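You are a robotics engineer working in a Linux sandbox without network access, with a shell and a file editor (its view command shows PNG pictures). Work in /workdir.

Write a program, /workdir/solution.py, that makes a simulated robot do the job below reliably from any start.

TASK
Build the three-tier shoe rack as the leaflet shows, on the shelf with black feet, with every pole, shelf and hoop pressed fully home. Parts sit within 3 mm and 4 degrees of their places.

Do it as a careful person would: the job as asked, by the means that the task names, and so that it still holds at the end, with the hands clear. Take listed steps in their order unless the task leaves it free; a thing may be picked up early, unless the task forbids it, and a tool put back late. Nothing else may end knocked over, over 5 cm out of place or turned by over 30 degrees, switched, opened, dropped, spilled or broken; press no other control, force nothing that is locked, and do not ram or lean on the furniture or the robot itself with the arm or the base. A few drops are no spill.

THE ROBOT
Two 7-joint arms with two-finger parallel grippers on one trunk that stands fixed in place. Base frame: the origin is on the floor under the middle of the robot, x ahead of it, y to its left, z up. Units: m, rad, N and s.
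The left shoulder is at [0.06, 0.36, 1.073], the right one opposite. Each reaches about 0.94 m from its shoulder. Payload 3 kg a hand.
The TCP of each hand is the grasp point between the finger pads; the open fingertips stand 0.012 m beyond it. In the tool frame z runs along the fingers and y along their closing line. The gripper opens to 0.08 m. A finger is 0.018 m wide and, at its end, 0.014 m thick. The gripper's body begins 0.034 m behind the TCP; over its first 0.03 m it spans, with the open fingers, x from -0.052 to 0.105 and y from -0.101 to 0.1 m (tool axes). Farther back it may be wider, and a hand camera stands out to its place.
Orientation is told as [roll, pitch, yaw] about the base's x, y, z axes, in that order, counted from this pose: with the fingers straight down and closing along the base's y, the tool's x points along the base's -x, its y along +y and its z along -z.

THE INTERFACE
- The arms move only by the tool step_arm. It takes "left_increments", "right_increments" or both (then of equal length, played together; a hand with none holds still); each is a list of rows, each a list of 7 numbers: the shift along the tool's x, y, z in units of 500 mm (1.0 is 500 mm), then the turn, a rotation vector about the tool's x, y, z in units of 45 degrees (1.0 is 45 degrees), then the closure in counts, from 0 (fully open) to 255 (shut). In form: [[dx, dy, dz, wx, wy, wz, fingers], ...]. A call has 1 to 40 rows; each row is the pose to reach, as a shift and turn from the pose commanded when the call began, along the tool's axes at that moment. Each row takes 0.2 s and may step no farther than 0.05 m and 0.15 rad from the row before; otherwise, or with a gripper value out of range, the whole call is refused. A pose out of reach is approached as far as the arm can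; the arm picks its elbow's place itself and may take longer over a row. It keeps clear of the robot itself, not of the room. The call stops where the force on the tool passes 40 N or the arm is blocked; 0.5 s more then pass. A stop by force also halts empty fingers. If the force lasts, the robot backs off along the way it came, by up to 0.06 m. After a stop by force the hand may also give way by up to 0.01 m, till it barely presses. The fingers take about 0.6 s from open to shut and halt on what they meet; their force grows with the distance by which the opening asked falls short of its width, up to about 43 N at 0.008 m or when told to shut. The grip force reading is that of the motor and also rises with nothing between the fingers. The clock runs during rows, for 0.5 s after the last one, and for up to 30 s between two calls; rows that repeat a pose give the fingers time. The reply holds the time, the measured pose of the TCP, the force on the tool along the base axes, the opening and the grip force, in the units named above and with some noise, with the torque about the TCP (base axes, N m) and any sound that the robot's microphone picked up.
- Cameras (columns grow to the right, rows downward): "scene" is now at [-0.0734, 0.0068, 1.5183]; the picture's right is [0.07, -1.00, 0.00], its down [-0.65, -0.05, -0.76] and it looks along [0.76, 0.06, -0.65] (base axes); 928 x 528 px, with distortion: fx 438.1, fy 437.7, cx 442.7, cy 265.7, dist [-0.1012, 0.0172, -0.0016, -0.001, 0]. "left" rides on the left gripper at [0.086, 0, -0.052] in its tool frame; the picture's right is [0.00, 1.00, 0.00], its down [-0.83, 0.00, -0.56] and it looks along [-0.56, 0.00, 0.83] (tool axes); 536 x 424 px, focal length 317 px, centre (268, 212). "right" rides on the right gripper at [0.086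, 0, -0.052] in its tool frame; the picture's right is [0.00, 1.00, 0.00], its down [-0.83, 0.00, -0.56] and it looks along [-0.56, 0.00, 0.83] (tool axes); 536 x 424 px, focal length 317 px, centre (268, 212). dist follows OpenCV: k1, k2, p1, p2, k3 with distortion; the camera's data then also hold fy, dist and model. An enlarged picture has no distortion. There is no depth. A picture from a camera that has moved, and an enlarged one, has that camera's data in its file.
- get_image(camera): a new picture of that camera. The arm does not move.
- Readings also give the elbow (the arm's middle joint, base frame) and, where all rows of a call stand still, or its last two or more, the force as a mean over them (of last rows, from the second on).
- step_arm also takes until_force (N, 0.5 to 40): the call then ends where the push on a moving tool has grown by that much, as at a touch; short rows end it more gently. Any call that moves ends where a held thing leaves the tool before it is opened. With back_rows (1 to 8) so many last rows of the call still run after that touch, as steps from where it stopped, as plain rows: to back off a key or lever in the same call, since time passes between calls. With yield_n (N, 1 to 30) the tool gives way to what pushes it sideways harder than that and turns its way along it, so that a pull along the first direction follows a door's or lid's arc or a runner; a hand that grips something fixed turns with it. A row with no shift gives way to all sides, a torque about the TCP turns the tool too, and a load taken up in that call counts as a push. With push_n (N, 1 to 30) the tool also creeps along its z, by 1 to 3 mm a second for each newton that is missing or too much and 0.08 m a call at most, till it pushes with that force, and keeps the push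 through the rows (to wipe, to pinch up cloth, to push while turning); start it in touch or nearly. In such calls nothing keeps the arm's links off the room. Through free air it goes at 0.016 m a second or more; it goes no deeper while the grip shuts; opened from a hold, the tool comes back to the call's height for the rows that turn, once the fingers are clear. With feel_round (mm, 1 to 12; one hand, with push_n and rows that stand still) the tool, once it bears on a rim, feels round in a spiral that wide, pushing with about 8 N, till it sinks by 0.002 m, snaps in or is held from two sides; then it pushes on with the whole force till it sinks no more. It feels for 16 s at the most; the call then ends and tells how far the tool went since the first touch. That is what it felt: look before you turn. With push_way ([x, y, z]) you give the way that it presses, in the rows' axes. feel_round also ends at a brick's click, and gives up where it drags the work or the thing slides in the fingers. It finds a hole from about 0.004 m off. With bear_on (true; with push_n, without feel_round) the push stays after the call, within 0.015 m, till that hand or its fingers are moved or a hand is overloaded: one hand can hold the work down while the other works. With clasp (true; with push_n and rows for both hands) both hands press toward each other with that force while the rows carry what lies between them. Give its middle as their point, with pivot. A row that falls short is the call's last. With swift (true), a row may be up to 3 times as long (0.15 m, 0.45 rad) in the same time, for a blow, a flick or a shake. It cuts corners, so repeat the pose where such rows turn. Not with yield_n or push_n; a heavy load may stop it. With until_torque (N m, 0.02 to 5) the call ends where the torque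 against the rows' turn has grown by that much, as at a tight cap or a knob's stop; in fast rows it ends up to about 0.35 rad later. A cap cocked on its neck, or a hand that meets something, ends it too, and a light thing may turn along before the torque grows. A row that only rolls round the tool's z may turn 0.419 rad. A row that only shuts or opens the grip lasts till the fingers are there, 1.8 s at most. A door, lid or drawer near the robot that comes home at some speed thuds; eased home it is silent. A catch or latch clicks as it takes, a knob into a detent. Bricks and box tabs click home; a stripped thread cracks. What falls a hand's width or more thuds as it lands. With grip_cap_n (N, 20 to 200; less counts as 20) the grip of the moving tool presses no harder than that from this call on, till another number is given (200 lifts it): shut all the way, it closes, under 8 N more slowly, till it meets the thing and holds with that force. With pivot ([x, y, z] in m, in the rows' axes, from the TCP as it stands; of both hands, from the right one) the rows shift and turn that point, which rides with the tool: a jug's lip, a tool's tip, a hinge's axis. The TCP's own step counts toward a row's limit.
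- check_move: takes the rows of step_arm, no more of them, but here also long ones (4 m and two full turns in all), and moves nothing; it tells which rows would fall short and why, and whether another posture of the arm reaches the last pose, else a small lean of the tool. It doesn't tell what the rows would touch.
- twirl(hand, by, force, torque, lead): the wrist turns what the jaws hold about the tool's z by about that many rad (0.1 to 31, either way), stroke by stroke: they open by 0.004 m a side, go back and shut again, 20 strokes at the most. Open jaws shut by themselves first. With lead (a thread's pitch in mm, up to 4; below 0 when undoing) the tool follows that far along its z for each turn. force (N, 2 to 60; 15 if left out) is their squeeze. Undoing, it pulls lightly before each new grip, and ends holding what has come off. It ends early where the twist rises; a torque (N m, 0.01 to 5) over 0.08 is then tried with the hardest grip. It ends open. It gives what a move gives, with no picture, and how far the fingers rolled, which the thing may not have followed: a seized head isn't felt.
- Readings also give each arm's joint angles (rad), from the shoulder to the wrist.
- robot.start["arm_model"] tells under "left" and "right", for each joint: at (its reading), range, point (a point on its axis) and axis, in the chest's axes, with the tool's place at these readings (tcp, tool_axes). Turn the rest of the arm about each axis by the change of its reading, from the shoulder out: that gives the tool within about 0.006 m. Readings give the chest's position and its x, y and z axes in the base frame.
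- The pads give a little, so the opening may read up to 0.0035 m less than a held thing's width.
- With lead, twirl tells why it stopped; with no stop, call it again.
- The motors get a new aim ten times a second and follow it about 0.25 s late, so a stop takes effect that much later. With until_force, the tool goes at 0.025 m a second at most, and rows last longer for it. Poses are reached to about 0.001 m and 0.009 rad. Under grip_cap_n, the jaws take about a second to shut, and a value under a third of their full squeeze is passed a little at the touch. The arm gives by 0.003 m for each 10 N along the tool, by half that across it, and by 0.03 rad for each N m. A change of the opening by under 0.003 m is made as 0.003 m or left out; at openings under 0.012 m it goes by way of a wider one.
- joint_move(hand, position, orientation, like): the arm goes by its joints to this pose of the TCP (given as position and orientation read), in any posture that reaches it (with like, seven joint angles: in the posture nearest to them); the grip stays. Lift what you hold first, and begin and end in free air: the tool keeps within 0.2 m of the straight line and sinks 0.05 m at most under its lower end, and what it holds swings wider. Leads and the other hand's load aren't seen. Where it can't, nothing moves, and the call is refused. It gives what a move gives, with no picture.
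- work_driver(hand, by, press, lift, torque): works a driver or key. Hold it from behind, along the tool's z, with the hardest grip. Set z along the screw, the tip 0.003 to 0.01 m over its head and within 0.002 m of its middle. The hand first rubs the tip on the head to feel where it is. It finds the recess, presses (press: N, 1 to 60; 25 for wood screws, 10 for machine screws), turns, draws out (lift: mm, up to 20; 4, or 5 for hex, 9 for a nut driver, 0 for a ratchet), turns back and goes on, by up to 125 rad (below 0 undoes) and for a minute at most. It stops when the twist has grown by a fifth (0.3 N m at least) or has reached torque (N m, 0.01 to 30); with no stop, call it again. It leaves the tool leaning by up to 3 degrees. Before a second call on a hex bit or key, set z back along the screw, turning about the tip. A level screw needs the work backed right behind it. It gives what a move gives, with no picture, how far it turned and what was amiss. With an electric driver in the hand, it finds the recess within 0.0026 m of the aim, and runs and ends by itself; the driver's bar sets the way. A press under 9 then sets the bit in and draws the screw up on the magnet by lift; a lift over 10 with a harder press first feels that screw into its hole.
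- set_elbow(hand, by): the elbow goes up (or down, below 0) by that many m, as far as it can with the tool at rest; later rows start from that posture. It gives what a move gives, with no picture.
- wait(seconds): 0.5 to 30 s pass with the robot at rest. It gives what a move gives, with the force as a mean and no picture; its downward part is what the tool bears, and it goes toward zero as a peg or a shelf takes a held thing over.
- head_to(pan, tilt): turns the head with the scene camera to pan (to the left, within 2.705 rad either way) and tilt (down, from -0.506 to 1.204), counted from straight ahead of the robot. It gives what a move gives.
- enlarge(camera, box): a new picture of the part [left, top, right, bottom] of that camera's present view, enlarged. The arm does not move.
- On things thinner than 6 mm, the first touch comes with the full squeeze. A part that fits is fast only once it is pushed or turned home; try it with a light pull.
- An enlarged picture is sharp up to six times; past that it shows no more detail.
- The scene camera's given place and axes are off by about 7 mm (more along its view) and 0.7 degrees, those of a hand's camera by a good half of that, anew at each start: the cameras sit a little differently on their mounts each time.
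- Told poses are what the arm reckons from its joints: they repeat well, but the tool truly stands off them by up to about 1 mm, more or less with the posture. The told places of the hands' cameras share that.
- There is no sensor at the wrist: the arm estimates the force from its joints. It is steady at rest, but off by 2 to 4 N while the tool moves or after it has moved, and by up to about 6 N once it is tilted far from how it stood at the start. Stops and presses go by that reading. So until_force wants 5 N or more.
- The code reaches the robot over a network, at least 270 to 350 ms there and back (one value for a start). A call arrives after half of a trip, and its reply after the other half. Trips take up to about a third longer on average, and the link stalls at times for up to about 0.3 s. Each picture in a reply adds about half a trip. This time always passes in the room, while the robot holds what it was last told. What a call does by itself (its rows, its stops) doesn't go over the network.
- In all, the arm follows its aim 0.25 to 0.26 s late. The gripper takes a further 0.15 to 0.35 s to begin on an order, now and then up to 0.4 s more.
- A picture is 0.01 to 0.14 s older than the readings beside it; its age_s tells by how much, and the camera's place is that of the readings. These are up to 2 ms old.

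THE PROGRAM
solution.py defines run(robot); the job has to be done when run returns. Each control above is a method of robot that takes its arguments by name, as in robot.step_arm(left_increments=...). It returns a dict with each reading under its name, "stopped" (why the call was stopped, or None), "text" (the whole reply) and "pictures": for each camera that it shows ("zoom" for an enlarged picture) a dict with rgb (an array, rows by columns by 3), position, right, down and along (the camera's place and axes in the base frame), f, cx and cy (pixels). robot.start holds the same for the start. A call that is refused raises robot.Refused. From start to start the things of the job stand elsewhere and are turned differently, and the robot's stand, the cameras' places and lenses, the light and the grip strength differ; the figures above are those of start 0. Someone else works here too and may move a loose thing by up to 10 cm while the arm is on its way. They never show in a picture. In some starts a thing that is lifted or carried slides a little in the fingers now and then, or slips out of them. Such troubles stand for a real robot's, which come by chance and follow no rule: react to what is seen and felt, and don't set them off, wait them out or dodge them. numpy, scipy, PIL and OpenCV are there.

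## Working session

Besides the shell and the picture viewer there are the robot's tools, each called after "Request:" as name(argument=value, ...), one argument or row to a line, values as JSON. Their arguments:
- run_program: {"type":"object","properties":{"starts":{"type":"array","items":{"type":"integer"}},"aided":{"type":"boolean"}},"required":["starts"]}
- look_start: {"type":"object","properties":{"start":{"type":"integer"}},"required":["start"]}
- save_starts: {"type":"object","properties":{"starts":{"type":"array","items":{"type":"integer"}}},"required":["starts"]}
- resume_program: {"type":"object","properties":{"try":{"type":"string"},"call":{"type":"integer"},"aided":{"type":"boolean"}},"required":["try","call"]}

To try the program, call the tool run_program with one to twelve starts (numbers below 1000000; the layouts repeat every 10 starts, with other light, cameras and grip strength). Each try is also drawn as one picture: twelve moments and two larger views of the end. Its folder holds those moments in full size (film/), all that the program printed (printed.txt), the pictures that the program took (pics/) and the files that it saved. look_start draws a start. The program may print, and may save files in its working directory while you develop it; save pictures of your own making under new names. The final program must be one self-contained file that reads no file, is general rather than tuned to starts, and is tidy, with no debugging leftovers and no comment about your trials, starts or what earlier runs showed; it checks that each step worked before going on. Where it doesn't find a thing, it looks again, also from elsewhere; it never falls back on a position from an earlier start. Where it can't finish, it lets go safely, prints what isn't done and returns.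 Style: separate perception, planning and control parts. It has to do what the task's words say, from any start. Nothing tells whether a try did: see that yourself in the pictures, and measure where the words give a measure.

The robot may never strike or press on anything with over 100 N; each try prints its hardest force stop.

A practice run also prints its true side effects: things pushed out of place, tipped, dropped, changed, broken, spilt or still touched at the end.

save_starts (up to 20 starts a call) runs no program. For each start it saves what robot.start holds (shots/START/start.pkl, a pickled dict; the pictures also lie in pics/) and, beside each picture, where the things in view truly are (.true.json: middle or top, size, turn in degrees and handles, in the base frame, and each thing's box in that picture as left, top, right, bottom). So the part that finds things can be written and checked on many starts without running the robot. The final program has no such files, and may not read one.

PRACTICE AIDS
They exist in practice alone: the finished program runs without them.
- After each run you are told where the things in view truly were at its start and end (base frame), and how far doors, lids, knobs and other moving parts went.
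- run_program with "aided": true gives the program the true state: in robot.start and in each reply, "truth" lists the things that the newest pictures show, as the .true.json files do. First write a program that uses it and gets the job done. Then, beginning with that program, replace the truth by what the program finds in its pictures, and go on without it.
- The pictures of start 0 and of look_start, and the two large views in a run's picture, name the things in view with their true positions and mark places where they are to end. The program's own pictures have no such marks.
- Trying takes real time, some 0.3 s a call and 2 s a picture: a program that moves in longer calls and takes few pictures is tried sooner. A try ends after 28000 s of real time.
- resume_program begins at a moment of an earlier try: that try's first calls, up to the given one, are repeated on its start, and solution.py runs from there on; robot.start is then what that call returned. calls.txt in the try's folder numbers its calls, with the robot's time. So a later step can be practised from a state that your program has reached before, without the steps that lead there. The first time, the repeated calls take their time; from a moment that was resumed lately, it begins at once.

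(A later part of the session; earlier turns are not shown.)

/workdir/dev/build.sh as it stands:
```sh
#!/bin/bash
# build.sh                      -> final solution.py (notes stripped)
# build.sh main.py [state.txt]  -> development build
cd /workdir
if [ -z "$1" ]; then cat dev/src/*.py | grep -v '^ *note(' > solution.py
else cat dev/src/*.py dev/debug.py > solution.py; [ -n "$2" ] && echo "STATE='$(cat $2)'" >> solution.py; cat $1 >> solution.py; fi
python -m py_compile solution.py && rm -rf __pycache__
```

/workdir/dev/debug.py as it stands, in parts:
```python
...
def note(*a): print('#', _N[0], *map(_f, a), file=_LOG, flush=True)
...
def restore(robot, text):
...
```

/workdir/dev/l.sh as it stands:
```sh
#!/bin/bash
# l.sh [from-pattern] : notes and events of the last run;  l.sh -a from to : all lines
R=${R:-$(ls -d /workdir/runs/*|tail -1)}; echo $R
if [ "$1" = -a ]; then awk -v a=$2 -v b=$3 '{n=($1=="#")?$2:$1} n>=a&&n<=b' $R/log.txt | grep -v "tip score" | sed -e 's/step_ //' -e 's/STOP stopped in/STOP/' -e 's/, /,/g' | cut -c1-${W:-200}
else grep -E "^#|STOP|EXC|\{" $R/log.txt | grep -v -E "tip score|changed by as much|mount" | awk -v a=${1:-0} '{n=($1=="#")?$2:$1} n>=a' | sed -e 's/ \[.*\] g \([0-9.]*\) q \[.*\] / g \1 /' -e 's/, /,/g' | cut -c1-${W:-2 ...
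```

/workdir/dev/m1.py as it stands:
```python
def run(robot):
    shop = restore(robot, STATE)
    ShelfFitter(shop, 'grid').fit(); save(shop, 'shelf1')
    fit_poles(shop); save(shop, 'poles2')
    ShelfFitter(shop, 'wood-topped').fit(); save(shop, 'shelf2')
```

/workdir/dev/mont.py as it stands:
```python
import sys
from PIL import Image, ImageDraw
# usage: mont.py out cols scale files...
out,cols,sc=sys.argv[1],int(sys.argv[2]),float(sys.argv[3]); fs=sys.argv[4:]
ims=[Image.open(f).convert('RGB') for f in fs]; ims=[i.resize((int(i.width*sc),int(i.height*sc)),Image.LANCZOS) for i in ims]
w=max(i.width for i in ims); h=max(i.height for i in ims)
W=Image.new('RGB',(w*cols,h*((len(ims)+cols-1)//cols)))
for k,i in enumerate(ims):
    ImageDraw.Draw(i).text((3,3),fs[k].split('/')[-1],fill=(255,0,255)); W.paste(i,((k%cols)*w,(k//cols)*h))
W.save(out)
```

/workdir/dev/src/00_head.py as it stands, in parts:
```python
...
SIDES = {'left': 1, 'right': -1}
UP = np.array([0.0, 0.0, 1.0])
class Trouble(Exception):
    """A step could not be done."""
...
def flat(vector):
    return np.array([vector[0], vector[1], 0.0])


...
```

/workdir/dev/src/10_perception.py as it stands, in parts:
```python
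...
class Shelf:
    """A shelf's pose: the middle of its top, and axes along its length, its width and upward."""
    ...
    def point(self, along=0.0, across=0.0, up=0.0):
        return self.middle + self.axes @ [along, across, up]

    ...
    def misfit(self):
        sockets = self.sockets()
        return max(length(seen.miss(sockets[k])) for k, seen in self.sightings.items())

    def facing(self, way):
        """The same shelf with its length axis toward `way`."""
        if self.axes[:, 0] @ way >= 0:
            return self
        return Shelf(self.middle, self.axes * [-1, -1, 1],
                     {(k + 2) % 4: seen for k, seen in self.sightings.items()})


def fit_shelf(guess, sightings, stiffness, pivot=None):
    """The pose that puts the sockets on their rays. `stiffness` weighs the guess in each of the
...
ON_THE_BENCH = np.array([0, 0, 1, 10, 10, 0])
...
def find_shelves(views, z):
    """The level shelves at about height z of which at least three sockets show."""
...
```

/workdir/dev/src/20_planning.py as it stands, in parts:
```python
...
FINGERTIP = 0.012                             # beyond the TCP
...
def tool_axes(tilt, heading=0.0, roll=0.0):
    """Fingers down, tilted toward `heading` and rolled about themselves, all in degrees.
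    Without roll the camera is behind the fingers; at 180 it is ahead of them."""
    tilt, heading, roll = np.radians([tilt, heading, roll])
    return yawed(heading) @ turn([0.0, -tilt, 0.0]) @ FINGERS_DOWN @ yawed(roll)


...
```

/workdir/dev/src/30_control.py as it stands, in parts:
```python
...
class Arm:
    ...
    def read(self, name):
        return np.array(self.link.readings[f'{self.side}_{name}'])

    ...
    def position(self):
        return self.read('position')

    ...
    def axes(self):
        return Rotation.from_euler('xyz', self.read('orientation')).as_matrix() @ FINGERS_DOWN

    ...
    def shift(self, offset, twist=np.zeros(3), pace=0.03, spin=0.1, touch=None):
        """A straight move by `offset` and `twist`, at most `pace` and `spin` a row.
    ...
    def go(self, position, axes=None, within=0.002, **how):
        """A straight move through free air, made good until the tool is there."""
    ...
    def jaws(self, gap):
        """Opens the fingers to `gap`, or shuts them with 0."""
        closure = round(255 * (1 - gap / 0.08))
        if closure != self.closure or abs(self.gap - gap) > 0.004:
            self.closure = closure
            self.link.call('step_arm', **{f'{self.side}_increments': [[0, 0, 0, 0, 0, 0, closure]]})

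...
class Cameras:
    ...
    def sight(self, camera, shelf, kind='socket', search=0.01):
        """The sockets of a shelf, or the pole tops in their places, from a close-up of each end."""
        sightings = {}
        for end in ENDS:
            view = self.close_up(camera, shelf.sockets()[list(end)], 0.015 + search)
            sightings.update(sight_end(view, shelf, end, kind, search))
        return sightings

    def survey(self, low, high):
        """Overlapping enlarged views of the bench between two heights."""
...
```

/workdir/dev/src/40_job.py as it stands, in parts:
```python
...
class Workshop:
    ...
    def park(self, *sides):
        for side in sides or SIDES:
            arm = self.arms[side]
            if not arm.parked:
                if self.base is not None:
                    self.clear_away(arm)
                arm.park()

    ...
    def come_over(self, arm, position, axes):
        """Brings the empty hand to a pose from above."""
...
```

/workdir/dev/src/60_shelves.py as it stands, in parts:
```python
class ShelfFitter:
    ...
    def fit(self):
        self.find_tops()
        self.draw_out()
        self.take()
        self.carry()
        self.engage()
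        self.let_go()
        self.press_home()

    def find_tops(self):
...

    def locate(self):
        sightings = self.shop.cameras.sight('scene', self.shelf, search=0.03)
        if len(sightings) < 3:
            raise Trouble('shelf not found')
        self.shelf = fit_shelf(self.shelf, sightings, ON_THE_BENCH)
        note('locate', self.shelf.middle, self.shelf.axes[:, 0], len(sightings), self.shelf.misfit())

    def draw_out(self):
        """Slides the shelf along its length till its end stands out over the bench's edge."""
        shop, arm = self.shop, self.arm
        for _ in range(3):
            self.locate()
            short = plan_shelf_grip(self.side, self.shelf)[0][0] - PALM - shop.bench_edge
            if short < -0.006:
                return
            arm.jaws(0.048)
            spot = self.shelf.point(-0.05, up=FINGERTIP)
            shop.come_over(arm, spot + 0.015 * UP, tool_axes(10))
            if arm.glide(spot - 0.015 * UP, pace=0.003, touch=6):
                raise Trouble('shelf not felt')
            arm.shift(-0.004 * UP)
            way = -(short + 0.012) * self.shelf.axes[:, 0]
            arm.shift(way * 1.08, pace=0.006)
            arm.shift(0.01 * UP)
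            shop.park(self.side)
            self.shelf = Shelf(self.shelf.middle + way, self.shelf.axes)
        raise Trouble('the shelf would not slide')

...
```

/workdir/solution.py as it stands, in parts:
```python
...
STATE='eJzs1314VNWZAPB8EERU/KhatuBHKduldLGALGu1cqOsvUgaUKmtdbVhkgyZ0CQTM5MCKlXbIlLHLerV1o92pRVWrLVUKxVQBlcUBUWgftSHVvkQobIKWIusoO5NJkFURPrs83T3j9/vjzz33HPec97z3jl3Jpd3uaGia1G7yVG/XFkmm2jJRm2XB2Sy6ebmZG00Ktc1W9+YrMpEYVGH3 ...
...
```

View /workdir/runs/021_start4/film/11_225s.png

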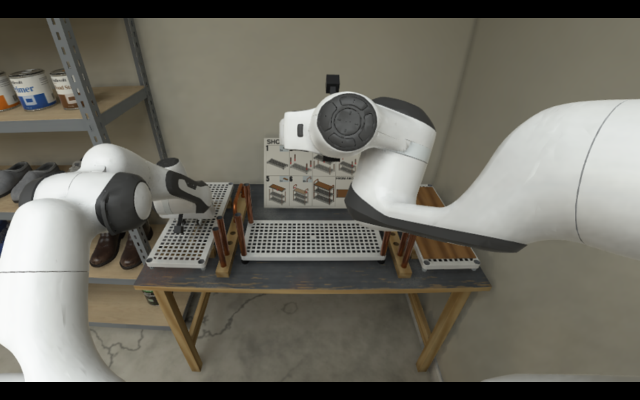

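```bash
cd /workdir && python - <<'E'
p='dev/src/60_shelves.py'; s=open(p).read()
s=s.replace("""            spot = self.shelf.point(-0.05, up=FINGERTIP)
            shop.come_over(arm, spot + 0.015 * UP, tool_axes(10))""","""            spot = self.shelf.point(-0.07, up=FINGERTIP)
            shop.come_over(arm, spot + 0.015 * UP, tool_axes(0))""")
s=s.replace("arm.shift(way * 1.08, pace=0.006)","arm.shift(way * 1.08, pace=0.005, touch=15)")
s=s.replace("self.shelf = Shelf(self.shelf.middle + way, self.shelf.axes)","self.shelf = Shelf(self.shelf.middle + flat(drawn - spot), self.shelf.axes)")
s=s.replace("            arm.shift(0.01 * UP)\n","            drawn = arm.position\n            arm.shift(0.01 * UP)\n")
open(p,'w').write(s)
E
dev/build.sh dev/m1.py runs/018_start4/state_poles1.txt
```

```text
(no output)
```

Request:
resume_program(
  try="018_start4",
  call=132,
  aided=true,
)

```text
start 4: the program crashed; ended at 236 s after 16 calls; force stops 0; side effects: none; picture: runs/022_start4/film.png
truly, at the start (base frame, m): footed shelf middle [0.765, -0.035, 0.76], turned -90.0 degrees; grid shelf middle [0.85, 0.422, 0.787], turned 0.0 degrees; wood-topped shelf middle [0.85, -0.492, 0.788], turned 0.0 degrees; copper pole middle [0.63, 0.27, 0.834], turned -90.0 degrees; copper pole middle [0.685, 0.27, 0.834], turned -90.0 degrees; copper pole middle [0.74, 0.27, 0.834], turned -90.0 degrees; copper pole middle [0.795, 0.27, 0.834], turned -90.0 degrees; copper pole middle [0.63, -0.34, 0.834], turned -90.0 degrees; copper pole middle [0.685, -0.34, 0.834], turned -90.0 degrees; copper pole middle [0.74, -0.34, 0.834], turned -90.0 degrees; copper pole middle [0.795, -0.34, 0.834], turned -90.0 degrees; copper hoop middle [0.955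, 0.27, 0.802], turned -90.0 degrees; copper hoop middle [0.955, -0.34, 0.802], turned -90.0 degrees; drying block middle [0.835, -0.34, 0.754], turned -90.0 degrees; drying rest middle [0.85, -0.492, 0.762], turned -90.0 degrees; drying block middle [0.835, 0.27, 0.754], turned -90.0 degrees
truly, at the end (base frame, m): footed shelf middle [0.763, -0.034, 0.76], turned -90.0 degrees; grid shelf middle [0.841, 0.422, 0.787], turned 0.0 degrees; wood-topped shelf middle [0.85, -0.492, 0.788], turned 0.0 degrees; copper pole middle [0.63, 0.27, 0.834], turned -90.0 degrees; copper pole middle [0.685, 0.27, 0.834], turned -90.0 degrees; copper pole middle [0.673, 0.206, 0.857], turned -97.0 degrees; copper pole middle [0.85, 0.207, 0.857], turned -119.0 degrees; copper pole middle [0.63, -0.34, 0.834], turned -90.0 degrees; copper pole middle [0.685, -0.34, 0.834], turned -90.0 degrees; copper pole middle [0.676, -0.275, 0.857], turned -86.0 degrees; copper pole middle [0.853, -0.274, 0.857], turned -63.0 degrees; copper hoop middle [0.955, 0.27, 0.802], turned -90.0 degrees; copper hoop middle [0.955, -0.34, 0.802], turned -90.0 degrees
Traceback (most recent call last):
  File "solution.py", line 1309, in run
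    ShelfFitter(shop, 'grid').fit(); save(shop, 'shelf1')
    ~~~~~~~~~~~~~~~~~~~~~~~~~~~~~^^
  File "solution.py", line 1084, in fit
    self.draw_out()
    ~~~~~~~~~~~~~^^
  File "solution.py", line 1114, in draw_out
    self.locate()
    ~~~~~~~~~~~^^
  File "solution.py", line 1106, in locate
    raise Trouble('shelf not found')
<run_path>.Trouble: shelf not found
```

```bash
cd /workdir && dev/l.sh 140 | grep -v "look 4"
```

```text
/workdir/runs/022_start4
```

```bash
cd /workdir && W=260 dev/l.sh -a 139 148; R=runs/022_start4; python dev/mont.py /tmp/m.png 2 0.6 $(ls $R/pics/*zoom.png | tail -2)
```

```text
/workdir/runs/022_start4
139 joint l 218.5 [0.7779,0.4221,1.0113] [0.003,-0.002,-0.003] F [-1.0,0.5,0.1] M [0.07,-0.01,-0.05] g 0.0476 q [-0.07,0.6,-0.02,1.37,0.0,1.18,-0.09]  
140 l 220.7 [0.7774,0.4212,0.8313] [-0.003,0.002,0.002] F [-0.5,0.9,0.9] M [0.02,-0.03,-0.06] g 0.0476 q [-0.06,0.82,-0.04,1.46,0.04,0.86,-0.11]  
141 l 223.1 [0.778,0.4217,0.8169] [-0.002,0.002,0.002] F [-0.7,1.3,1.8] M [-0.15,0.07,-0.09] g 0.0476 q [-0.06,0.85,-0.04,1.45,0.04,0.84,-0.11] STOP row 8 (left hand): the force on the tool changed by as much as was asked; the commanded pose now li 
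142 l 224.2 [0.7784,0.4218,0.8168] [0.0,0.0,0.002] F [-3.1,0.9,7.9] M [-0.02,0.11,-0.08] g 0.0476 q [-0.06,0.85,-0.04,1.45,0.04,0.84,-0.1]  
143 l 227.4 [0.7241,0.4214,0.817] [0.0,-0.004,0.0] F [2.7,0.6,7.4] M [-0.05,0.14,-0.15] g 0.0476 q [-0.06,0.7,-0.04,1.74,0.04,0.7,-0.12]  
144 l 228.5 [0.7214,0.4215,0.8228] [-0.002,0.002,0.002] F [0.2,0.5,0.3] M [-0.02,0.19,-0.32] g 0.0476 q [-0.06,0.68,-0.04,1.75,0.04,0.72,-0.12]  
145 l 230.7 [0.7217,0.422,1.0114] [-0.002,0.002,0.002] F [-0.1,0.0,-0.7] M [0.01,0.17,-0.25] g 0.0476 q [-0.05,0.4,-0.05,1.67,0.02,1.07,-0.11]  
146 joint l 233.8 [0.38,0.4701,1.2501] [0.0,-0.26,-0.002] F [-0.2,-0.1,1.6] M [-0.12,0.15,-0.14] g 0.0476 q [-0.2,-0.85,-0.12,2.41,-0.01,1.33,-0.29]  
```

View /tmp/m.png

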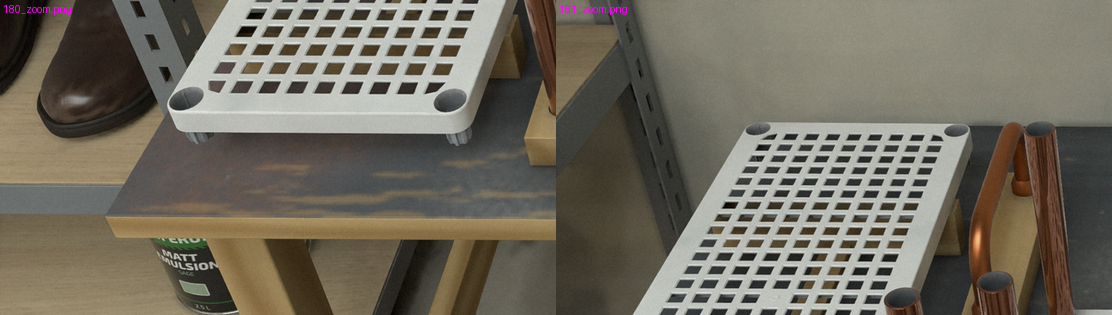

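```bash
cd /workdir
python - <<'E'
p='dev/src/60_shelves.py'; s=open(p).read()
s=s.replace("spot + 0.015 * UP, tool_axes(0))","spot + 0.015 * UP, tool_axes(12, 15 * SIDES[self.side]))")
old=s[s.index("    def locate(self):"):s.index("    def draw_out(self):")]
new='''    def locate(self):
        """Finds the spare shelf where it was last seen, or else anywhere on its side."""
        cameras = self.shop.cameras
        sightings = cameras.sight('scene', self.shelf, search=0.011)
        shelf = fit_shelf(self.shelf, sightings, ON_THE_BENCH)
        if len(sightings) < 3 or shelf.misfit() > 0.002:
            self.shop.park()
            z = self.shelf.middle[2]
            shelves = [found for found in find_shelves(cameras.survey(z - 0.03, z), z)
                       if found.middle[1] * SIDES[self.side] > 0.2]
            if not shelves:
                raise Trouble(f'the {self.name} shelf was not found')
            shelf = shelves[0].facing([1, 0, 0])
        self.shelf = self.shop.spare[self.name] = shelf
        note('locate', self.shelf.middle, self.shelf.axes[:, 0], len(sightings), self.shelf.misfit())

'''
s=s.replace(old,new)
s=s.replace("""        self.find_tops()
        self.draw_out()
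""","""        self.draw_out()
        self.find_tops()
""")
open(p,'w').write(s)
E
dev/build.sh dev/m1.py runs/018_start4/state_poles1.txt
```

```text
(no output)
```

Request:
resume_program(
  try="018_start4",
  call=132,
  aided=true,
)

```text
start 4: the program crashed; ended at 220 s after 7 calls; force stops 1, the hardest at 40 N; side effects: none; picture: runs/023_start4/film.png
truly, at the start (base frame, m): footed shelf middle [0.765, -0.035, 0.76], turned -90.0 degrees; grid shelf middle [0.85, 0.422, 0.787], turned 0.0 degrees; wood-topped shelf middle [0.85, -0.492, 0.788], turned 0.0 degrees; copper pole middle [0.63, 0.27, 0.834], turned -90.0 degrees; copper pole middle [0.685, 0.27, 0.834], turned -90.0 degrees; copper pole middle [0.74, 0.27, 0.834], turned -90.0 degrees; copper pole middle [0.795, 0.27, 0.834], turned -90.0 degrees; copper pole middle [0.63, -0.34, 0.834], turned -90.0 degrees; copper pole middle [0.685, -0.34, 0.834], turned -90.0 degrees; copper pole middle [0.74, -0.34, 0.834], turned -90.0 degrees; copper pole middle [0.795, -0.34, 0.834], turned -90.0 degrees; copper hoop middle [0.955, 0.27, 0.802], turned -90.0 degrees; copper hoop middle [0.955, -0.34, 0.802], turned -90.0 degrees; drying block middle [0.835, -0.34, 0.754], turned -90.0 degrees; drying rest middle [0.85, -0.492, 0.762], turned -90.0 degrees; drying block middle [0.835, 0.27, 0.754], turned -90.0 degrees
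truly, at the end (base frame, m): footed shelf middle [0.763, -0.034, 0.76], turned -90.0 degrees; grid shelf middle [0.851, 0.422, 0.787], turned 0.0 degrees; wood-topped shelf middle [0.85, -0.492, 0.788], turned 0.0 degrees; copper pole middle [0.63, 0.27, 0.834], turned -90.0 degrees; copper pole middle [0.685, 0.27, 0.834], turned -90.0 degrees; copper pole middle [0.673, 0.206, 0.857], turned -97.0 degrees; copper pole middle [0.85, 0.207, 0.857], turned -119.0 degrees; copper pole middle [0.63, -0.34, 0.834], turned -90.0 degrees; copper pole middle [0.685, -0.34, 0.834], turned -90.0 degrees; copper pole middle [0.676, -0.275, 0.857], turned -86.0 degrees; copper pole middle [0.853, -0.274, 0.857], turned -63.0 degrees; copper hoop middle [0.955, 0.27, 0.802], turned -90.0 degrees; copper hoop middle [0.955, -0.34, 0.802], turned -90.0 degrees; drying rest middle [0.85, 0.422, 0.762], turned -90.0 degrees; drying block middle [0.835, 0.27, 0.754], turned -90.0 degrees
Traceback (most recent call last):
  File "solution.py", line 1318, in run
    ShelfFitter(shop, 'grid').fit(); save(shop, 'shelf1')
    ~~~~~~~~~~~~~~~~~~~~~~~~~~~~~^^
  File "solution.py", line 1083, in fit
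    self.draw_out()
    ~~~~~~~~~~~~~^^
  File "solution.py", line 1132, in draw_out
    arm.shift(-0.004 * UP)
    ~~~~~~~~~^^^^^^^^^^^^^
  File "solution.py", line 665, in shift
    raise Blocked(f'the {self.side} arm was stopped')
<run_path>.Blocked: the left arm was stopped
```

```bash
cd /workdir && dev/l.sh 130 | grep -v "look 4"
```

```text
/workdir/runs/023_start4
# 134 locate [0.848  0.4223 0.8048] [ 1.      0.0027 -0.    ] 4 0.0003
139 step_ l 219.8 g 0.0476 STOP stopped in row 1 (left hand): the force on the tool passed its limit at 40 N (the readings are from after the  
```

```bash
cd /workdir && W=260 dev/l.sh -a 137 140; for r in runs/00[5-9]* runs/01[0-4]*; do grep -l -i "drag" $r/solution.py >/dev/null 2>&1 && { echo $r; cat $r/log.txt $r/printed.txt 2>/dev/null | grep -E "^(touch|lean|drag)| (touch|lean|drag) " | cut -c1-200 | head -4; }; done
```

```text
/workdir/runs/023_start4
137 l 215.9 [0.7776,0.4222,0.8327] [-0.005,-0.204,0.267] F [-0.3,0.4,2.1] M [-0.16,0.3,-0.14] g 0.0476 q [-0.04,0.75,-0.05,1.66,0.0,0.53,0.19]  
138 l 218.3 [0.7773,0.4224,0.8184] [-0.005,-0.204,0.267] F [-0.1,0.6,1.5] M [-0.13,0.24,-0.04] g 0.0476 q [-0.04,0.78,-0.05,1.66,0.0,0.51,0.19] STOP row 8 (left hand): the force on the tool changed by as much as was asked; the commanded pose now li 
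139 l 219.8 [0.7778,0.422,0.8184] [0.0,-0.206,0.269] F [0.2,0.0,2.4] M [-0.21,0.21,0.01] g 0.0476 q [-0.03,0.78,-0.06,1.66,0.0,0.51,0.2] STOP row 1 (left hand): the force on the tool passed its limit at 40 N (the readings are from after the  
runs/008_start4
touch left t 63.2 p [0.8002, 0.4218, 0.8184] o [-0.002, -0.178, -0.002] F [-0.2, 0.8, 1.5] M [-0.05, 0.07, -0.07] gap 0.0486 0.0 q [-0.105, 0.845, 0.024, 1.517, 0.0, 0.604, -0.093] stop stopped in row
lean left t 64.6 p [0.8008, 0.422, 0.8182] o [0.0, -0.181, -0.001] F [-2.4, 0.3, 9.4] M [0.02, 0.2, 0.0] gap 0.0486 0.0 q [-0.105, 0.846, 0.023, 1.515, 0.0, 0.6, -0.093] stop  {}
drag left t 68.1 p [0.7393, 0.4211, 0.818] o [0.0, -0.178, -0.002] F [0.5, -0.1, 9.3] M [-0.16, 0.27, -0.24] gap 0.0486 0.1 q [-0.117, 0.686, 0.026, 1.817, 0.003, 0.463, -0.103] stop  {}
runs/010_start4
touch right t 15.4 p [0.7995, -0.4921, 0.8215] o [-0.002, -0.174, 0.002] F [0.0, -0.2, 0.0] M [-0.13, 0.16, 0.02] gap 0.0489 0.1 q [-0.19, 0.866, 0.012, 1.466, 0.035, 0.639, -0.211] stop stopped in ro
lean right t 16.9 p [0.7999, -0.4922, 0.8215] o [0.0, -0.176, 0.002] F [-1.7, 0.1, 5.9] M [-0.07, 0.24, 0.04] gap 0.0489 0.1 q [-0.192, 0.866, 0.014, 1.464, 0.037, 0.637, -0.213] stop  {}
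drag right t 20.5 p [0.7392, -0.4913, 0.8216] o [0.0, -0.18, 0.0] F [2.0, 0.4, 5.6] M [0.13, 0.13, -0.1] gap 0.0489 0.1 q [-0.213, 0.702, 0.021, 1.775, 0.047, 0.489, -0.237] stop  {}
runs/011_start4
touch right t 15.4 p [0.7995, -0.4921, 0.8215] o [-0.002, -0.174, 0.002] F [0.0, -0.2, 0.0] M [-0.13, 0.16, 0.02] gap 0.0489 0.1 q [-0.19, 0.866, 0.012, 1.466, 0.035, 0.639, -0.211] stop stopped in ro
lean right t 16.9 p [0.7999, -0.4922, 0.8215] o [0.0, -0.176, 0.002] F [-1.7, 0.1, 5.9] M [-0.07, 0.24, 0.04] gap 0.0489 0.1 q [-0.192, 0.866, 0.014, 1.464, 0.037, 0.637, -0.213] stop  {}
drag right t 20.5 p [0.7375, -0.4702, 0.8176] o [-0.002, -0.176, 0.002] F [0.2, 0.2, -0.6] M [0.11, 0.08, -0.03] gap 0.0489 0.0 q [-0.176, 0.698, 0.014, 1.796, 0.038, 0.476, -0.201] stop  {}
runs/012_start1
runs/012_start7
touch right t 16.2 p [0.8006, -0.4924, 0.8218] o [0.004, -0.174, 0.0] F [1.0, 0.9, 1.3] M [-0.03, -0.05, 0.04] gap 0.049 0.1 q [-0.195, 0.867, 0.017, 1.459, 0.035, 0.644, -0.211] stop stopped in row 6
lean right t 17.7 p [0.8008, -0.4925, 0.8217] o [0.0, -0.175, -0.002] F [-1.3, 1.4, 7.4] M [-0.08, 0.04, 0.0] gap 0.0489 0.2 q [-0.194, 0.869, 0.016, 1.459, 0.033, 0.642, -0.209] stop  {}
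drag right t 21.2 p [0.7412, -0.4923, 0.8218] o [0.0, -0.18, 0.002] F [3.2, -0.7, 6.2] M [0.05, -0.01, 0.29] gap 0.049 0.1 q [-0.218, 0.707, 0.024, 1.765, 0.044, 0.494, -0.237] stop  {}
```

```bash
cd /workdir && cat > dev/m2.py <<'E'
def run(robot):
    shop=restore(robot,STATE); arm=shop.arms['left']
    def where(): return np.array([t['centre'] for t in robot.get_image(camera='scene')['truth'] if t['name']=='grid shelf'][0])
    shop.come_over(arm,np.array([0.78,0.422,0.85]),tool_axes(12)); w=where()
    for tilt,gap,lean in ((12,0.048,.004),(12,0,.004),(28,0.048,.004),(28,0,.004),(12,0.048,.0025)):
        arm.jaws(gap); res=[]
        for k in range(6):
            way=(-1)**(k+1)*0.02
            arm.go(np.array([w[0]-0.07+0.003*k,w[1],0.828]),tool_axes(tilt))
            arm.shift(-0.02*UP,pace=0.003,touch=6); z=arm.position[2]; sp=''
            try:
                arm.shift(-lean*UP); f=arm.read('force')[2]; arm.shift(np.array([way,0,0]),pace=0.005)
            except Blocked: sp='SPIKE'
            arm.shift(0.012*UP); n=where(); res.append(f'{(n[0]-w[0])/way:.2f}/{f:.0f}{sp}'); w=n
        note('variant',tilt,gap,lean,z,res,w)
E
dev/build.sh dev/m2.py runs/018_start4/state_poles1.txt
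```

```text
(no output)
```

Request:
resume_program(
  try="018_start4",
  call=132,
  aided=true,
)

```text
start 4: the program ran to its end; ended at 447 s after 188 calls; force stops 2, the hardest at 40 N; side effects: none; picture: runs/024_start4/film.png
truly, at the start (base frame, m): footed shelf middle [0.765, -0.035, 0.76], turned -90.0 degrees; grid shelf middle [0.85, 0.422, 0.787], turned 0.0 degrees; wood-topped shelf middle [0.85, -0.492, 0.788], turned 0.0 degrees; copper pole middle [0.63, 0.27, 0.834], turned -90.0 degrees; copper pole middle [0.685, 0.27, 0.834], turned -90.0 degrees; copper pole middle [0.74, 0.27, 0.834], turned -90.0 degrees; copper pole middle [0.795, 0.27, 0.834], turned -90.0 degrees; copper pole middle [0.63, -0.34, 0.834], turned -90.0 degrees; copper pole middle [0.685, -0.34, 0.834], turned -90.0 degrees; copper pole middle [0.74, -0.34, 0.834], turned -90.0 degrees; copper pole middle [0.795, -0.34, 0.834], turned -90.0 degrees; copper hoop middle [0.955, 0.27, 0.802], turned -90.0 degrees; copper hoop middle [0.955, -0.34, 0.802], turned -90.0 degrees; drying block middle [0.835, -0.34, 0.754], turned -90.0 degrees; drying rest middle [0.85, -0.492, 0.762], turned -90.0 degrees; drying block middle [0.835, 0.27, 0.754], turned -90.0 degrees
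truly, at the end (base frame, m): footed shelf middle [0.763, -0.034, 0.76], turned -90.0 degrees; grid shelf middle [0.901, 0.409, 0.779], turned -1.0 degrees; wood-topped shelf middle [0.85, -0.492, 0.788], turned 0.0 degrees; copper pole middle [0.63, 0.27, 0.834], turned -90.0 degrees; copper pole middle [0.685, 0.27, 0.834], turned -90.0 degrees; copper pole middle [0.673, 0.206, 0.857], turned -97.0 degrees; copper pole middle [0.85, 0.207, 0.857], turned -119.0 degrees; copper pole middle [0.63, -0.34, 0.834], turned -90.0 degrees; copper pole middle [0.685, -0.34, 0.834], turned -90.0 degrees; copper pole middle [0.676, -0.275, 0.857], turned -86.0 degrees; copper pole middle [0.853, -0.274, 0.857], turned -63.0 degrees; copper hoop middle [0.955, 0.27, 0.802], turned -90.0 degrees; copper hoop middle [0.955, -0.34, 0.802], turned -90.0 degrees; drying rest middle [0.85, 0.422, 0.762], turned -90.0 degrees; drying block middle [0.835, 0.27, 0.754], turned -90.0 degrees; flat trainer middle [0.992, 0.83, 0.898], turned -177.0 degrees
```

```bash
cd /workdir && dev/l.sh 130
```

```text
/workdir/runs/024_start4
142 step_ l 225.5 g 0.0476 STOP stopped in row 5 (left hand): the force on the tool passed its limit at 40 N (the readings are from after the  
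159 step_ l 250.3 g 0.0476 STOP stopped in row 2 (left hand): the force on the tool passed its limit at 40 N (the readings are from after the  
# 165 variant 12 0.0480 0.0040 0.8186 (0.90/7 1.00/8 0.90/6 0.95/9 -0.05/7SPIKE 1.00/7) [0.874 0.422 0.787]
# 196 variant 12 0 0.0040 0.8184 (0.90/9 0.95/8 0.90/8 1.00/9 0.85/9 1.05/7) [0.881 0.423 0.787]
# 227 variant 28 0.0480 0.0040 0.8195 (0.95/8 1.00/9 0.90/9 1.00/9 0.95/8 1.00/12) [0.885 0.422 0.787]
# 258 variant 28 0 0.0040 0.8197 (0.90/13 0.95/8 0.85/8 0.95/8 0.90/8 1.10/7) [0.892 0.418 0.785]
# 289 variant 12 0.0480 0.0025 0.8137 (0.90/7 1.00/7 0.85/4 1.05/6 0.85/6 1.00/6) [0.901 0.409 0.779]
```

```bash
cd /workdir && cat > dev/m2.py <<'E'
def run(robot):
    shop=restore(robot,STATE); arm=shop.arms['left']
    def where(): return np.array([t['centre']+[t['yaw']] for t in robot.get_image(camera='scene')['truth'] if t['name']=='grid shelf'][0])
    w=where(); arm.jaws(0.048)
    for tilt,roll in ((20,0),(28,180)):
        res=[]; shop.come_over(arm,np.array([0.78,0.422,0.85]),tool_axes(tilt,0,roll))
        for k in range(10):
            way=(0.795 if k%2==0 else 0.85)-w[0]
            arm.go(np.array([w[0]-0.05+0.002*k,w[1],0.828]),tool_axes(tilt,0,roll)); sp=''
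            try:
                arm.shift(-0.02*UP,pace=0.003,touch=6); z=arm.position[2]
                arm.shift(-0.0035*UP); f=arm.read('force')[2]; arm.shift(np.array([way,0,0]),pace=0.005)
            except Blocked: sp='SPIKE'
            arm.shift(0.012*UP); n=where(); res.append(f'{(n[0]-w[0])/way:.2f}/{f:.0f}/{n[1]:.3f}{sp}'); w=n
        note('variant',tilt,roll,z,res,w,arm.read('joint angles'))
E
dev/build.sh dev/m2.py runs/018_start4/state_poles1.txt
```

```text
(no output)
```

Request:
resume_program(
  try="018_start4",
  call=132,
  aided=true,
)

```text
start 4: the program ran to its end; ended at 402 s after 127 calls; force stops 0; side effects: none; picture: runs/025_start4/film.png
truly, at the start (base frame, m): footed shelf middle [0.765, -0.035, 0.76], turned -90.0 degrees; grid shelf middle [0.85, 0.422, 0.787], turned 0.0 degrees; wood-topped shelf middle [0.85, -0.492, 0.788], turned 0.0 degrees; copper pole middle [0.63, 0.27, 0.834], turned -90.0 degrees; copper pole middle [0.685, 0.27, 0.834], turned -90.0 degrees; copper pole middle [0.74, 0.27, 0.834], turned -90.0 degrees; copper pole middle [0.795, 0.27, 0.834], turned -90.0 degrees; copper pole middle [0.63, -0.34, 0.834], turned -90.0 degrees; copper pole middle [0.685, -0.34, 0.834], turned -90.0 degrees; copper pole middle [0.74, -0.34, 0.834], turned -90.0 degrees; copper pole middle [0.795, -0.34, 0.834], turned -90.0 degrees; copper hoop middle [0.955, 0.27, 0.802], turned -90.0 degrees; copper hoop middle [0.955, -0.34, 0.802], turned -90.0 degrees; drying block middle [0.835, -0.34, 0.754], turned -90.0 degrees; drying rest middle [0.85, -0.492, 0.762], turned -90.0 degrees; drying block middle [0.835, 0.27, 0.754], turned -90.0 degrees
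truly, at the end (base frame, m): footed shelf middle [0.763, -0.034, 0.76], turned -90.0 degrees; grid shelf middle [0.847, 0.408, 0.786], turned 4.0 degrees; wood-topped shelf middle [0.85, -0.492, 0.788], turned 0.0 degrees; copper pole middle [0.63, 0.27, 0.834], turned -90.0 degrees; copper pole middle [0.685, 0.27, 0.834], turned -90.0 degrees; copper pole middle [0.673, 0.206, 0.857], turned -97.0 degrees; copper pole middle [0.85, 0.207, 0.857], turned -119.0 degrees; copper pole middle [0.63, -0.34, 0.834], turned -90.0 degrees; copper pole middle [0.685, -0.34, 0.834], turned -90.0 degrees; copper pole middle [0.676, -0.275, 0.857], turned -86.0 degrees; copper pole middle [0.853, -0.274, 0.857], turned -63.0 degrees; copper hoop middle [0.955, 0.269, 0.802], turned -90.0 degrees; copper hoop middle [0.955, -0.34, 0.802], turned -90.0 degrees; drying rest middle [0.864, 0.422, 0.762], turned -90.0 degrees; drying block middle [0.835, 0.269, 0.754], turned -90.0 degrees
```

```bash
cd /workdir && W=400 dev/l.sh 130
```

```text
/workdir/runs/025_start4
# 185 variant 20 0 0.8180 (0.95/8/0.421 0.79/9/0.427 0.95/7/0.427 0.81/8/0.424 0.98/6/0.425 0.94/8/0.424 0.98/5/0.425 0.93/8/0.424 1.00/7/0.423 0.96/9/0.421) [0.848 0.421 0.787 7.   ] [-0.113  0.84   0.035  1.573  0.     0.386 -0.091]
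# 238 variant 28 180 0.8180 (1.00/8/0.422 0.91/9/0.418 1.00/8/0.418 0.95/8/0.414 1.00/8/0.414 0.98/8/0.414 0.96/9/0.414 0.96/8/0.411 0.98/9/0.411 0.94/8/0.408) [0.847 0.408 0.786 4.   ] [-0.244  0.845  0.171  1.66  -0.318  0.166 -3.002]
```

```bash
cd /workdir && sed -i 's/tool_axes(12, 15 \* SIDES\[self.side\])/tool_axes(20)/; s/self.shelf.point(-0.07, up=FINGERTIP)/self.shelf.point(-0.06, up=FINGERTIP)/; s/arm.shift(-0.004 \* UP)/arm.shift(-0.0035 * UP)/' dev/src/60_shelves.py && dev/build.sh dev/m1.py runs/018_start4/state_poles1.txt
```

```text
(no output)
```

Request:
resume_program(
  try="018_start4",
  call=132,
  aided=true,
)

```text
start 4: the program crashed; ended at 434 s after 135 calls; force stops 0; side effects: sr pole1 is still touched; picture: runs/026_start4/film.png
truly, at the start (base frame, m): footed shelf middle [0.765, -0.035, 0.76], turned -90.0 degrees; grid shelf middle [0.85, 0.422, 0.787], turned 0.0 degrees; wood-topped shelf middle [0.85, -0.492, 0.788], turned 0.0 degrees; copper pole middle [0.63, 0.27, 0.834], turned -90.0 degrees; copper pole middle [0.685, 0.27, 0.834], turned -90.0 degrees; copper pole middle [0.74, 0.27, 0.834], turned -90.0 degrees; copper pole middle [0.795, 0.27, 0.834], turned -90.0 degrees; copper pole middle [0.63, -0.34, 0.834], turned -90.0 degrees; copper pole middle [0.685, -0.34, 0.834], turned -90.0 degrees; copper pole middle [0.74, -0.34, 0.834], turned -90.0 degrees; copper pole middle [0.795, -0.34, 0.834], turned -90.0 degrees; copper hoop middle [0.955, 0.27, 0.802], turned -90.0 degrees; copper hoop middle [0.955, -0.34, 0.802], turned -90.0 degrees; drying block middle [0.835, -0.34, 0.754], turned -90.0 degrees; drying rest middle [0.85, -0.492, 0.762], turned -90.0 degrees; drying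 block middle [0.835, 0.27, 0.754], turned -90.0 degrees
truly, at the end (base frame, m): footed shelf middle [0.75, -0.031, 0.76], turned -89.0 degrees; grid shelf middle [0.75, -0.03, 0.953], turned -89.0 degrees; wood-topped shelf middle [0.85, -0.492, 0.788], turned 0.0 degrees; copper pole middle [0.852, 0.205, 1.1], turned -96.0 degrees; copper pole middle [0.685, 0.27, 0.834], turned -90.0 degrees; copper pole middle [0.66, 0.209, 0.857], turned -95.0 degrees; copper pole middle [0.836, 0.211, 0.857], turned -119.0 degrees; copper pole middle [0.63, -0.34, 0.834], turned -90.0 degrees; copper pole middle [0.685, -0.34, 0.834], turned -90.0 degrees; copper pole middle [0.664, -0.272, 0.857], turned -87.0 degrees; copper pole middle [0.84, -0.27, 0.857], turned -63.0 degrees; copper hoop middle [0.955, 0.27, 0.802], turned -90.0 degrees; copper hoop middle [0.955, -0.34, 0.802], turned -90.0 degrees; drying block middle [0.835, 0.27, 0.754], turned -90.0 degrees
Traceback (most recent call last):
  File "solution.py", line 1319, in run
    fit_poles(shop); save(shop, 'poles2')
    ~~~~~~~~~^^^^^^
  File "solution.py", line 1066, in fit_poles
    PoleFitter(shop, side, far).fit()
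    ~~~~~~~~~~~~~~~~~~~~~~~~~~~~~~~^^
  File "solution.py", line 986, in fit
    self.enter()
    ~~~~~~~~~~^^
  File "solution.py", line 1039, in enter
    self.look()
    ~~~~~~~~~^^
  File "solution.py", line 1029, in look
    raise Trouble('socket or tip not seen')
<run_path>.Trouble: socket or tip not seen
```

```bash
cd /workdir && dev/l.sh 130 | grep -v "look 4"
```

```text
/workdir/runs/026_start4
# 134 locate [0.848  0.4223 0.8048] [ 1.      0.0027 -0.    ] 4 0.0003
# 145 locate [0.7945 0.4215 0.8047] [ 1.      0.0041 -0.    ] 4 0.0003
# 148 tops [-0.0026  0.0039  0.0013] ([-0.5 -0.1] [ 0.5 -0. ] [0.2 0. ] [-0.1  0.2]) (0.9833 1.0000 0.9167 1.0000)
# 153 shelf gap 0.0075 [ 0.0238 -0.0053  0.2185]
# 185 inspect 4 0.0000 ((0.4000 -0.5000 5.6000) (0.4000 -0.8000 5.1000) (-0.4000 -0.8000 3.2000) (-0.4000 -0.5000 3.7000))
# 199 press_on False -0.0000
# 215 press_on False -0.0003
# 234 press_on False -0.0006
# 247 press_on False -0.0007
# 253 inspect 2 0.0001 ((-14.8000 2.8000 9.1000) (-14.8000 4.0000 8.4000) (-11.5000 4.1000 -1.4000) (-11.5000 2.9000 -0.8000))
# 254 SAVED shelf1 real 219
# 254 plan left [0.6284 0.27   0.9283] [0.8516 0.2061 0.9713] tilt 24.0000 cam [0.9135 0.     0.4067] room 0.0270
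# 267 look None [-0.0027  0.0015  0.    ]
```

```bash
cd /workdir && dev/l.sh -a 186 216 | sed -e 's/ q \[.*\] / /' | cut -c1-140; dev/l.sh -a 222 235 | sed -e 's/ q \[.*\] / /' | cut -c1-140
```

```text
/workdir/runs/026_start4
186 joint r 301.3 [0.3801,-0.4696,1.2503] [0.003,-0.263,-0.002] F [1.6,-0.8,-0.8] M [0.15,0.15,0.17] g 0.0356  
187 l 303.0 [0.7875,0.2468,0.9664] [-1.653,-0.007,0.001] F [-2.5,-0.3,2.1] M [0.2,0.16,0.24] g 0.0  
188 l 304.5 [0.7874,0.2466,1.0315] [-1.651,-0.005,0.002] F [-1.2,0.6,1.9] M [0.26,0.21,0.0] g 0.0  
189 joint l 307.0 [0.6812,0.1884,1.0314] [0.002,0.005,-0.133] F [-0.2,0.8,0.4] M [-0.05,0.12,-0.11] g 0.0  
190 l 308.2 [0.6821,0.188,1.0127] [0.002,-0.003,-0.135] F [0.4,-0.2,1.1] M [-0.06,0.15,-0.1] g 0.0  
191 l 309.3 [0.6809,0.1882,1.0054] [0.002,-0.002,-0.133] F [0.0,-0.1,1.8] M [-0.04,0.1,-0.04] g 0.0  
192 l 313.2 [0.6818,0.1879,0.9843] [0.002,-0.003,-0.133] F [0.0,0.7,1.2] M [0.07,0.18,0.0] g 0.0 STOP row 15 (left hand): the force on the t
193 l 314.7 [0.6818,0.1879,0.9841] [0.003,-0.01,-0.133] F [0.0,1.2,8.2] M [0.11,0.1,-0.01] g 0.0  
194 l 316.1 [0.6821,0.1878,0.9838] [-0.002,-0.007,-0.133] F [-3.1,1.8,17.4] M [0.26,0.08,0.02] g 0.0  
195 l 317.6 [0.6827,0.1875,0.9836] [0.0,-0.012,-0.138] F [-1.5,1.4,24.0] M [0.3,-0.05,0.0] g 0.0  
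196 l 318.8 [0.6828,0.1874,0.9835] [0.0,-0.011,-0.131] F [-1.5,0.2,30.6] M [0.37,-0.13,0.0] g 0.0  
197 l 319.9 [0.6823,0.1873,0.9835] [0.003,-0.004,-0.129] F [0.3,-0.8,31.6] M [0.09,-0.13,0.03] g 0.0  
198 l 321.0 [0.6824,0.1876,0.9833] [0.0,-0.007,-0.136] F [-0.1,-1.7,33.3] M [0.24,-0.22,0.04] g 0.0  
199 l 322.8 [0.6823,0.1878,0.9834] [0.002,-0.004,-0.14] F [0.3,-0.3,2.0] M [0.11,0.09,-0.02] g 0.0  
# 199 press_on False -0.0000
200 l 323.8 [0.6817,0.1881,1.0029] [0.002,-0.002,-0.14] F [0.1,-1.1,-0.4] M [0.09,0.1,-0.13] g 0.0  
201 l 324.9 [0.682,0.1883,1.031] [0.002,-0.002,-0.14] F [1.1,0.7,0.0] M [-0.1,0.26,0.01] g 0.0  
202 joint l 327.2 [0.843,0.1875,1.0309] [0.0,-0.171,-0.108] F [-1.5,-0.4,1.0] M [0.04,-0.11,0.02] g 0.0  
203 l 328.4 [0.8485,0.1876,1.0142] [0.002,-0.174,-0.108] F [0.9,0.0,-0.1] M [0.02,0.17,-0.18] g 0.0  
204 l 329.4 [0.8482,0.1878,1.0081] [0.002,-0.176,-0.108] F [-0.3,0.3,1.6] M [-0.02,0.15,-0.1] g 0.0  
205 l 330.5 [0.8482,0.188,1.0058] [0.002,-0.176,-0.108] F [-0.3,-0.5,1.1] M [0.03,0.12,-0.09] g 0.0  
206 l 334.0 [0.8475,0.1873,0.9866] [0.002,-0.176,-0.108] F [0.0,0.0,2.8] M [-0.14,0.09,-0.02] g 0.0 STOP row 13 (left hand): the force on th
207 l 335.4 [0.8478,0.1872,0.9864] [0.001,-0.18,-0.108] F [-1.1,0.4,9.1] M [-0.13,0.15,-0.04] g 0.0  
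208 l 336.9 [0.8482,0.1871,0.9857] [0.0,-0.181,-0.108] F [0.3,0.4,13.9] M [-0.1,0.15,-0.03] g 0.0  
209 l 338.3 [0.8482,0.1871,0.9851] [-0.005,-0.181,-0.108] F [2.6,-0.6,20.1] M [-0.08,0.21,-0.06] g 0.0  
210 l 339.8 [0.8481,0.1872,0.985] [0.0,-0.18,-0.108] F [1.4,-0.2,25.1] M [-0.1,0.33,-0.06] g 0.0  
211 l 341.0 [0.8478,0.1872,0.9849] [0.003,-0.181,-0.108] F [2.4,0.2,29.7] M [-0.17,0.33,-0.05] g 0.0  
212 l 342.4 [0.8476,0.1873,0.9844] [0.004,-0.176,-0.108] F [3.0,0.4,32.0] M [-0.2,0.38,-0.04] g 0.0  
213 l 343.4 [0.8475,0.1874,0.9843] [0.004,-0.176,-0.108] F [2.5,0.5,33.7] M [-0.17,0.39,-0.05] g 0.0  
214 l 344.5 [0.8475,0.1874,0.9842] [0.004,-0.176,-0.108] F [2.2,0.6,35.1] M [-0.18,0.41,-0.06] g 0.0  
215 l 346.6 [0.8477,0.1872,0.9843] [-0.002,-0.173,-0.107] F [-0.7,0.7,2.3] M [-0.03,0.25,-0.09] g 0.0  
# 215 press_on False -0.0003
216 l 347.6 [0.8477,0.1872,1.0037] [-0.002,-0.173,-0.107] F [-0.4,0.2,1.0] M [-0.18,0.06,-0.22] g 0.0  
/workdir/runs/026_start4
222 r 360.1 [0.8459,-0.2502,1.0056] [-0.004,-0.118,0.065] F [0.7,-0.2,0.9] M [0.02,0.22,0.1] g 0.0  
223 r 361.1 [0.8469,-0.2523,1.0057] [0.005,-0.128,0.073] F [-0.1,-0.6,0.1] M [-0.08,0.0,0.1] g 0.0  
224 r 362.2 [0.847,-0.2512,1.006] [-0.004,-0.119,0.065] F [1.5,-0.7,-1.1] M [-0.05,0.18,0.04] g 0.0  
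225 r 366.2 [0.8464,-0.2508,0.985] [-0.004,-0.117,0.067] F [0.1,0.2,0.5] M [0.03,0.14,0.09] g 0.0 STOP row 15 (right hand): the force on the
226 r 367.6 [0.8467,-0.2508,0.9848] [-0.004,-0.122,0.067] F [-0.9,-0.1,7.0] M [0.0,0.2,0.11] g 0.0  
227 r 369.1 [0.8468,-0.251,0.9841] [-0.003,-0.127,0.066] F [0.3,-0.2,13.5] M [-0.01,0.23,0.11] g 0.0  
228 r 370.5 [0.8467,-0.2511,0.984] [-0.002,-0.121,0.065] F [1.7,-1.0,19.0] M [0.02,0.26,0.12] g 0.0  
229 r 372.0 [0.8468,-0.2511,0.9836] [0.0,-0.119,0.065] F [1.8,-1.5,26.1] M [-0.02,0.34,0.04] g 0.0  
230 r 373.3 [0.8469,-0.2509,0.9834] [-0.009,-0.117,0.073] F [0.6,-1.8,28.0] M [0.01,0.29,0.06] g 0.0  
231 r 374.3 [0.8466,-0.2509,0.9834] [-0.007,-0.117,0.065] F [3.3,-3.5,29.7] M [-0.01,0.3,0.15] g 0.0  
232 r 375.4 [0.8464,-0.2509,0.9833] [0.002,-0.12,0.063] F [2.8,-4.0,31.3] M [0.03,0.43,0.06] g 0.0  
233 r 376.4 [0.8464,-0.2507,0.9833] [-0.005,-0.113,0.072] F [2.0,-3.0,33.3] M [0.01,0.32,-0.04] g 0.0  
234 r 378.5 [0.8461,-0.2507,0.9837] [-0.003,-0.117,0.072] F [0.6,-0.4,1.4] M [0.04,0.01,0.09] g 0.0  
# 234 press_on False -0.0006
235 r 379.6 [0.846,-0.2509,1.0022] [-0.004,-0.115,0.071] F [0.8,0.1,-0.9] M [-0.04,0.11,-0.05] g 0.0  
```

```bash
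cd /workdir && grep -n "{" runs/026_start4/log.txt | sed -e 's/\[.*\]//' | cut -c1-40,120-330; sed -i 's/grep -v -E "tip score|changed by as much|mount"/grep -v -E "tip score| mount |changed by as much[^{]*$"/; s/-e .s\/, \/,\/g. | cut -c1-${W:-260}/-e "s\/STOP stopped in row [0-9]* .*changed by as much[^{]*\/touch \/" -e "s\/, \/,\/g" | cut -c1-${W:-260}/' dev/l.sh; ls runs/026_start4/film; python dev/mont.py /tmp/m.png 3 0.7 $(ls runs/026_start4/pics/*zoom.png | tail -3)
```

```text
00_204s.png
01_216s.png
02_241s.png
03_254s.png
04_269s.png
05_283s.png
06_318s.png
07_335s.png
08_354s.png
09_373s.png
10_418s.png
11_434s.png
```

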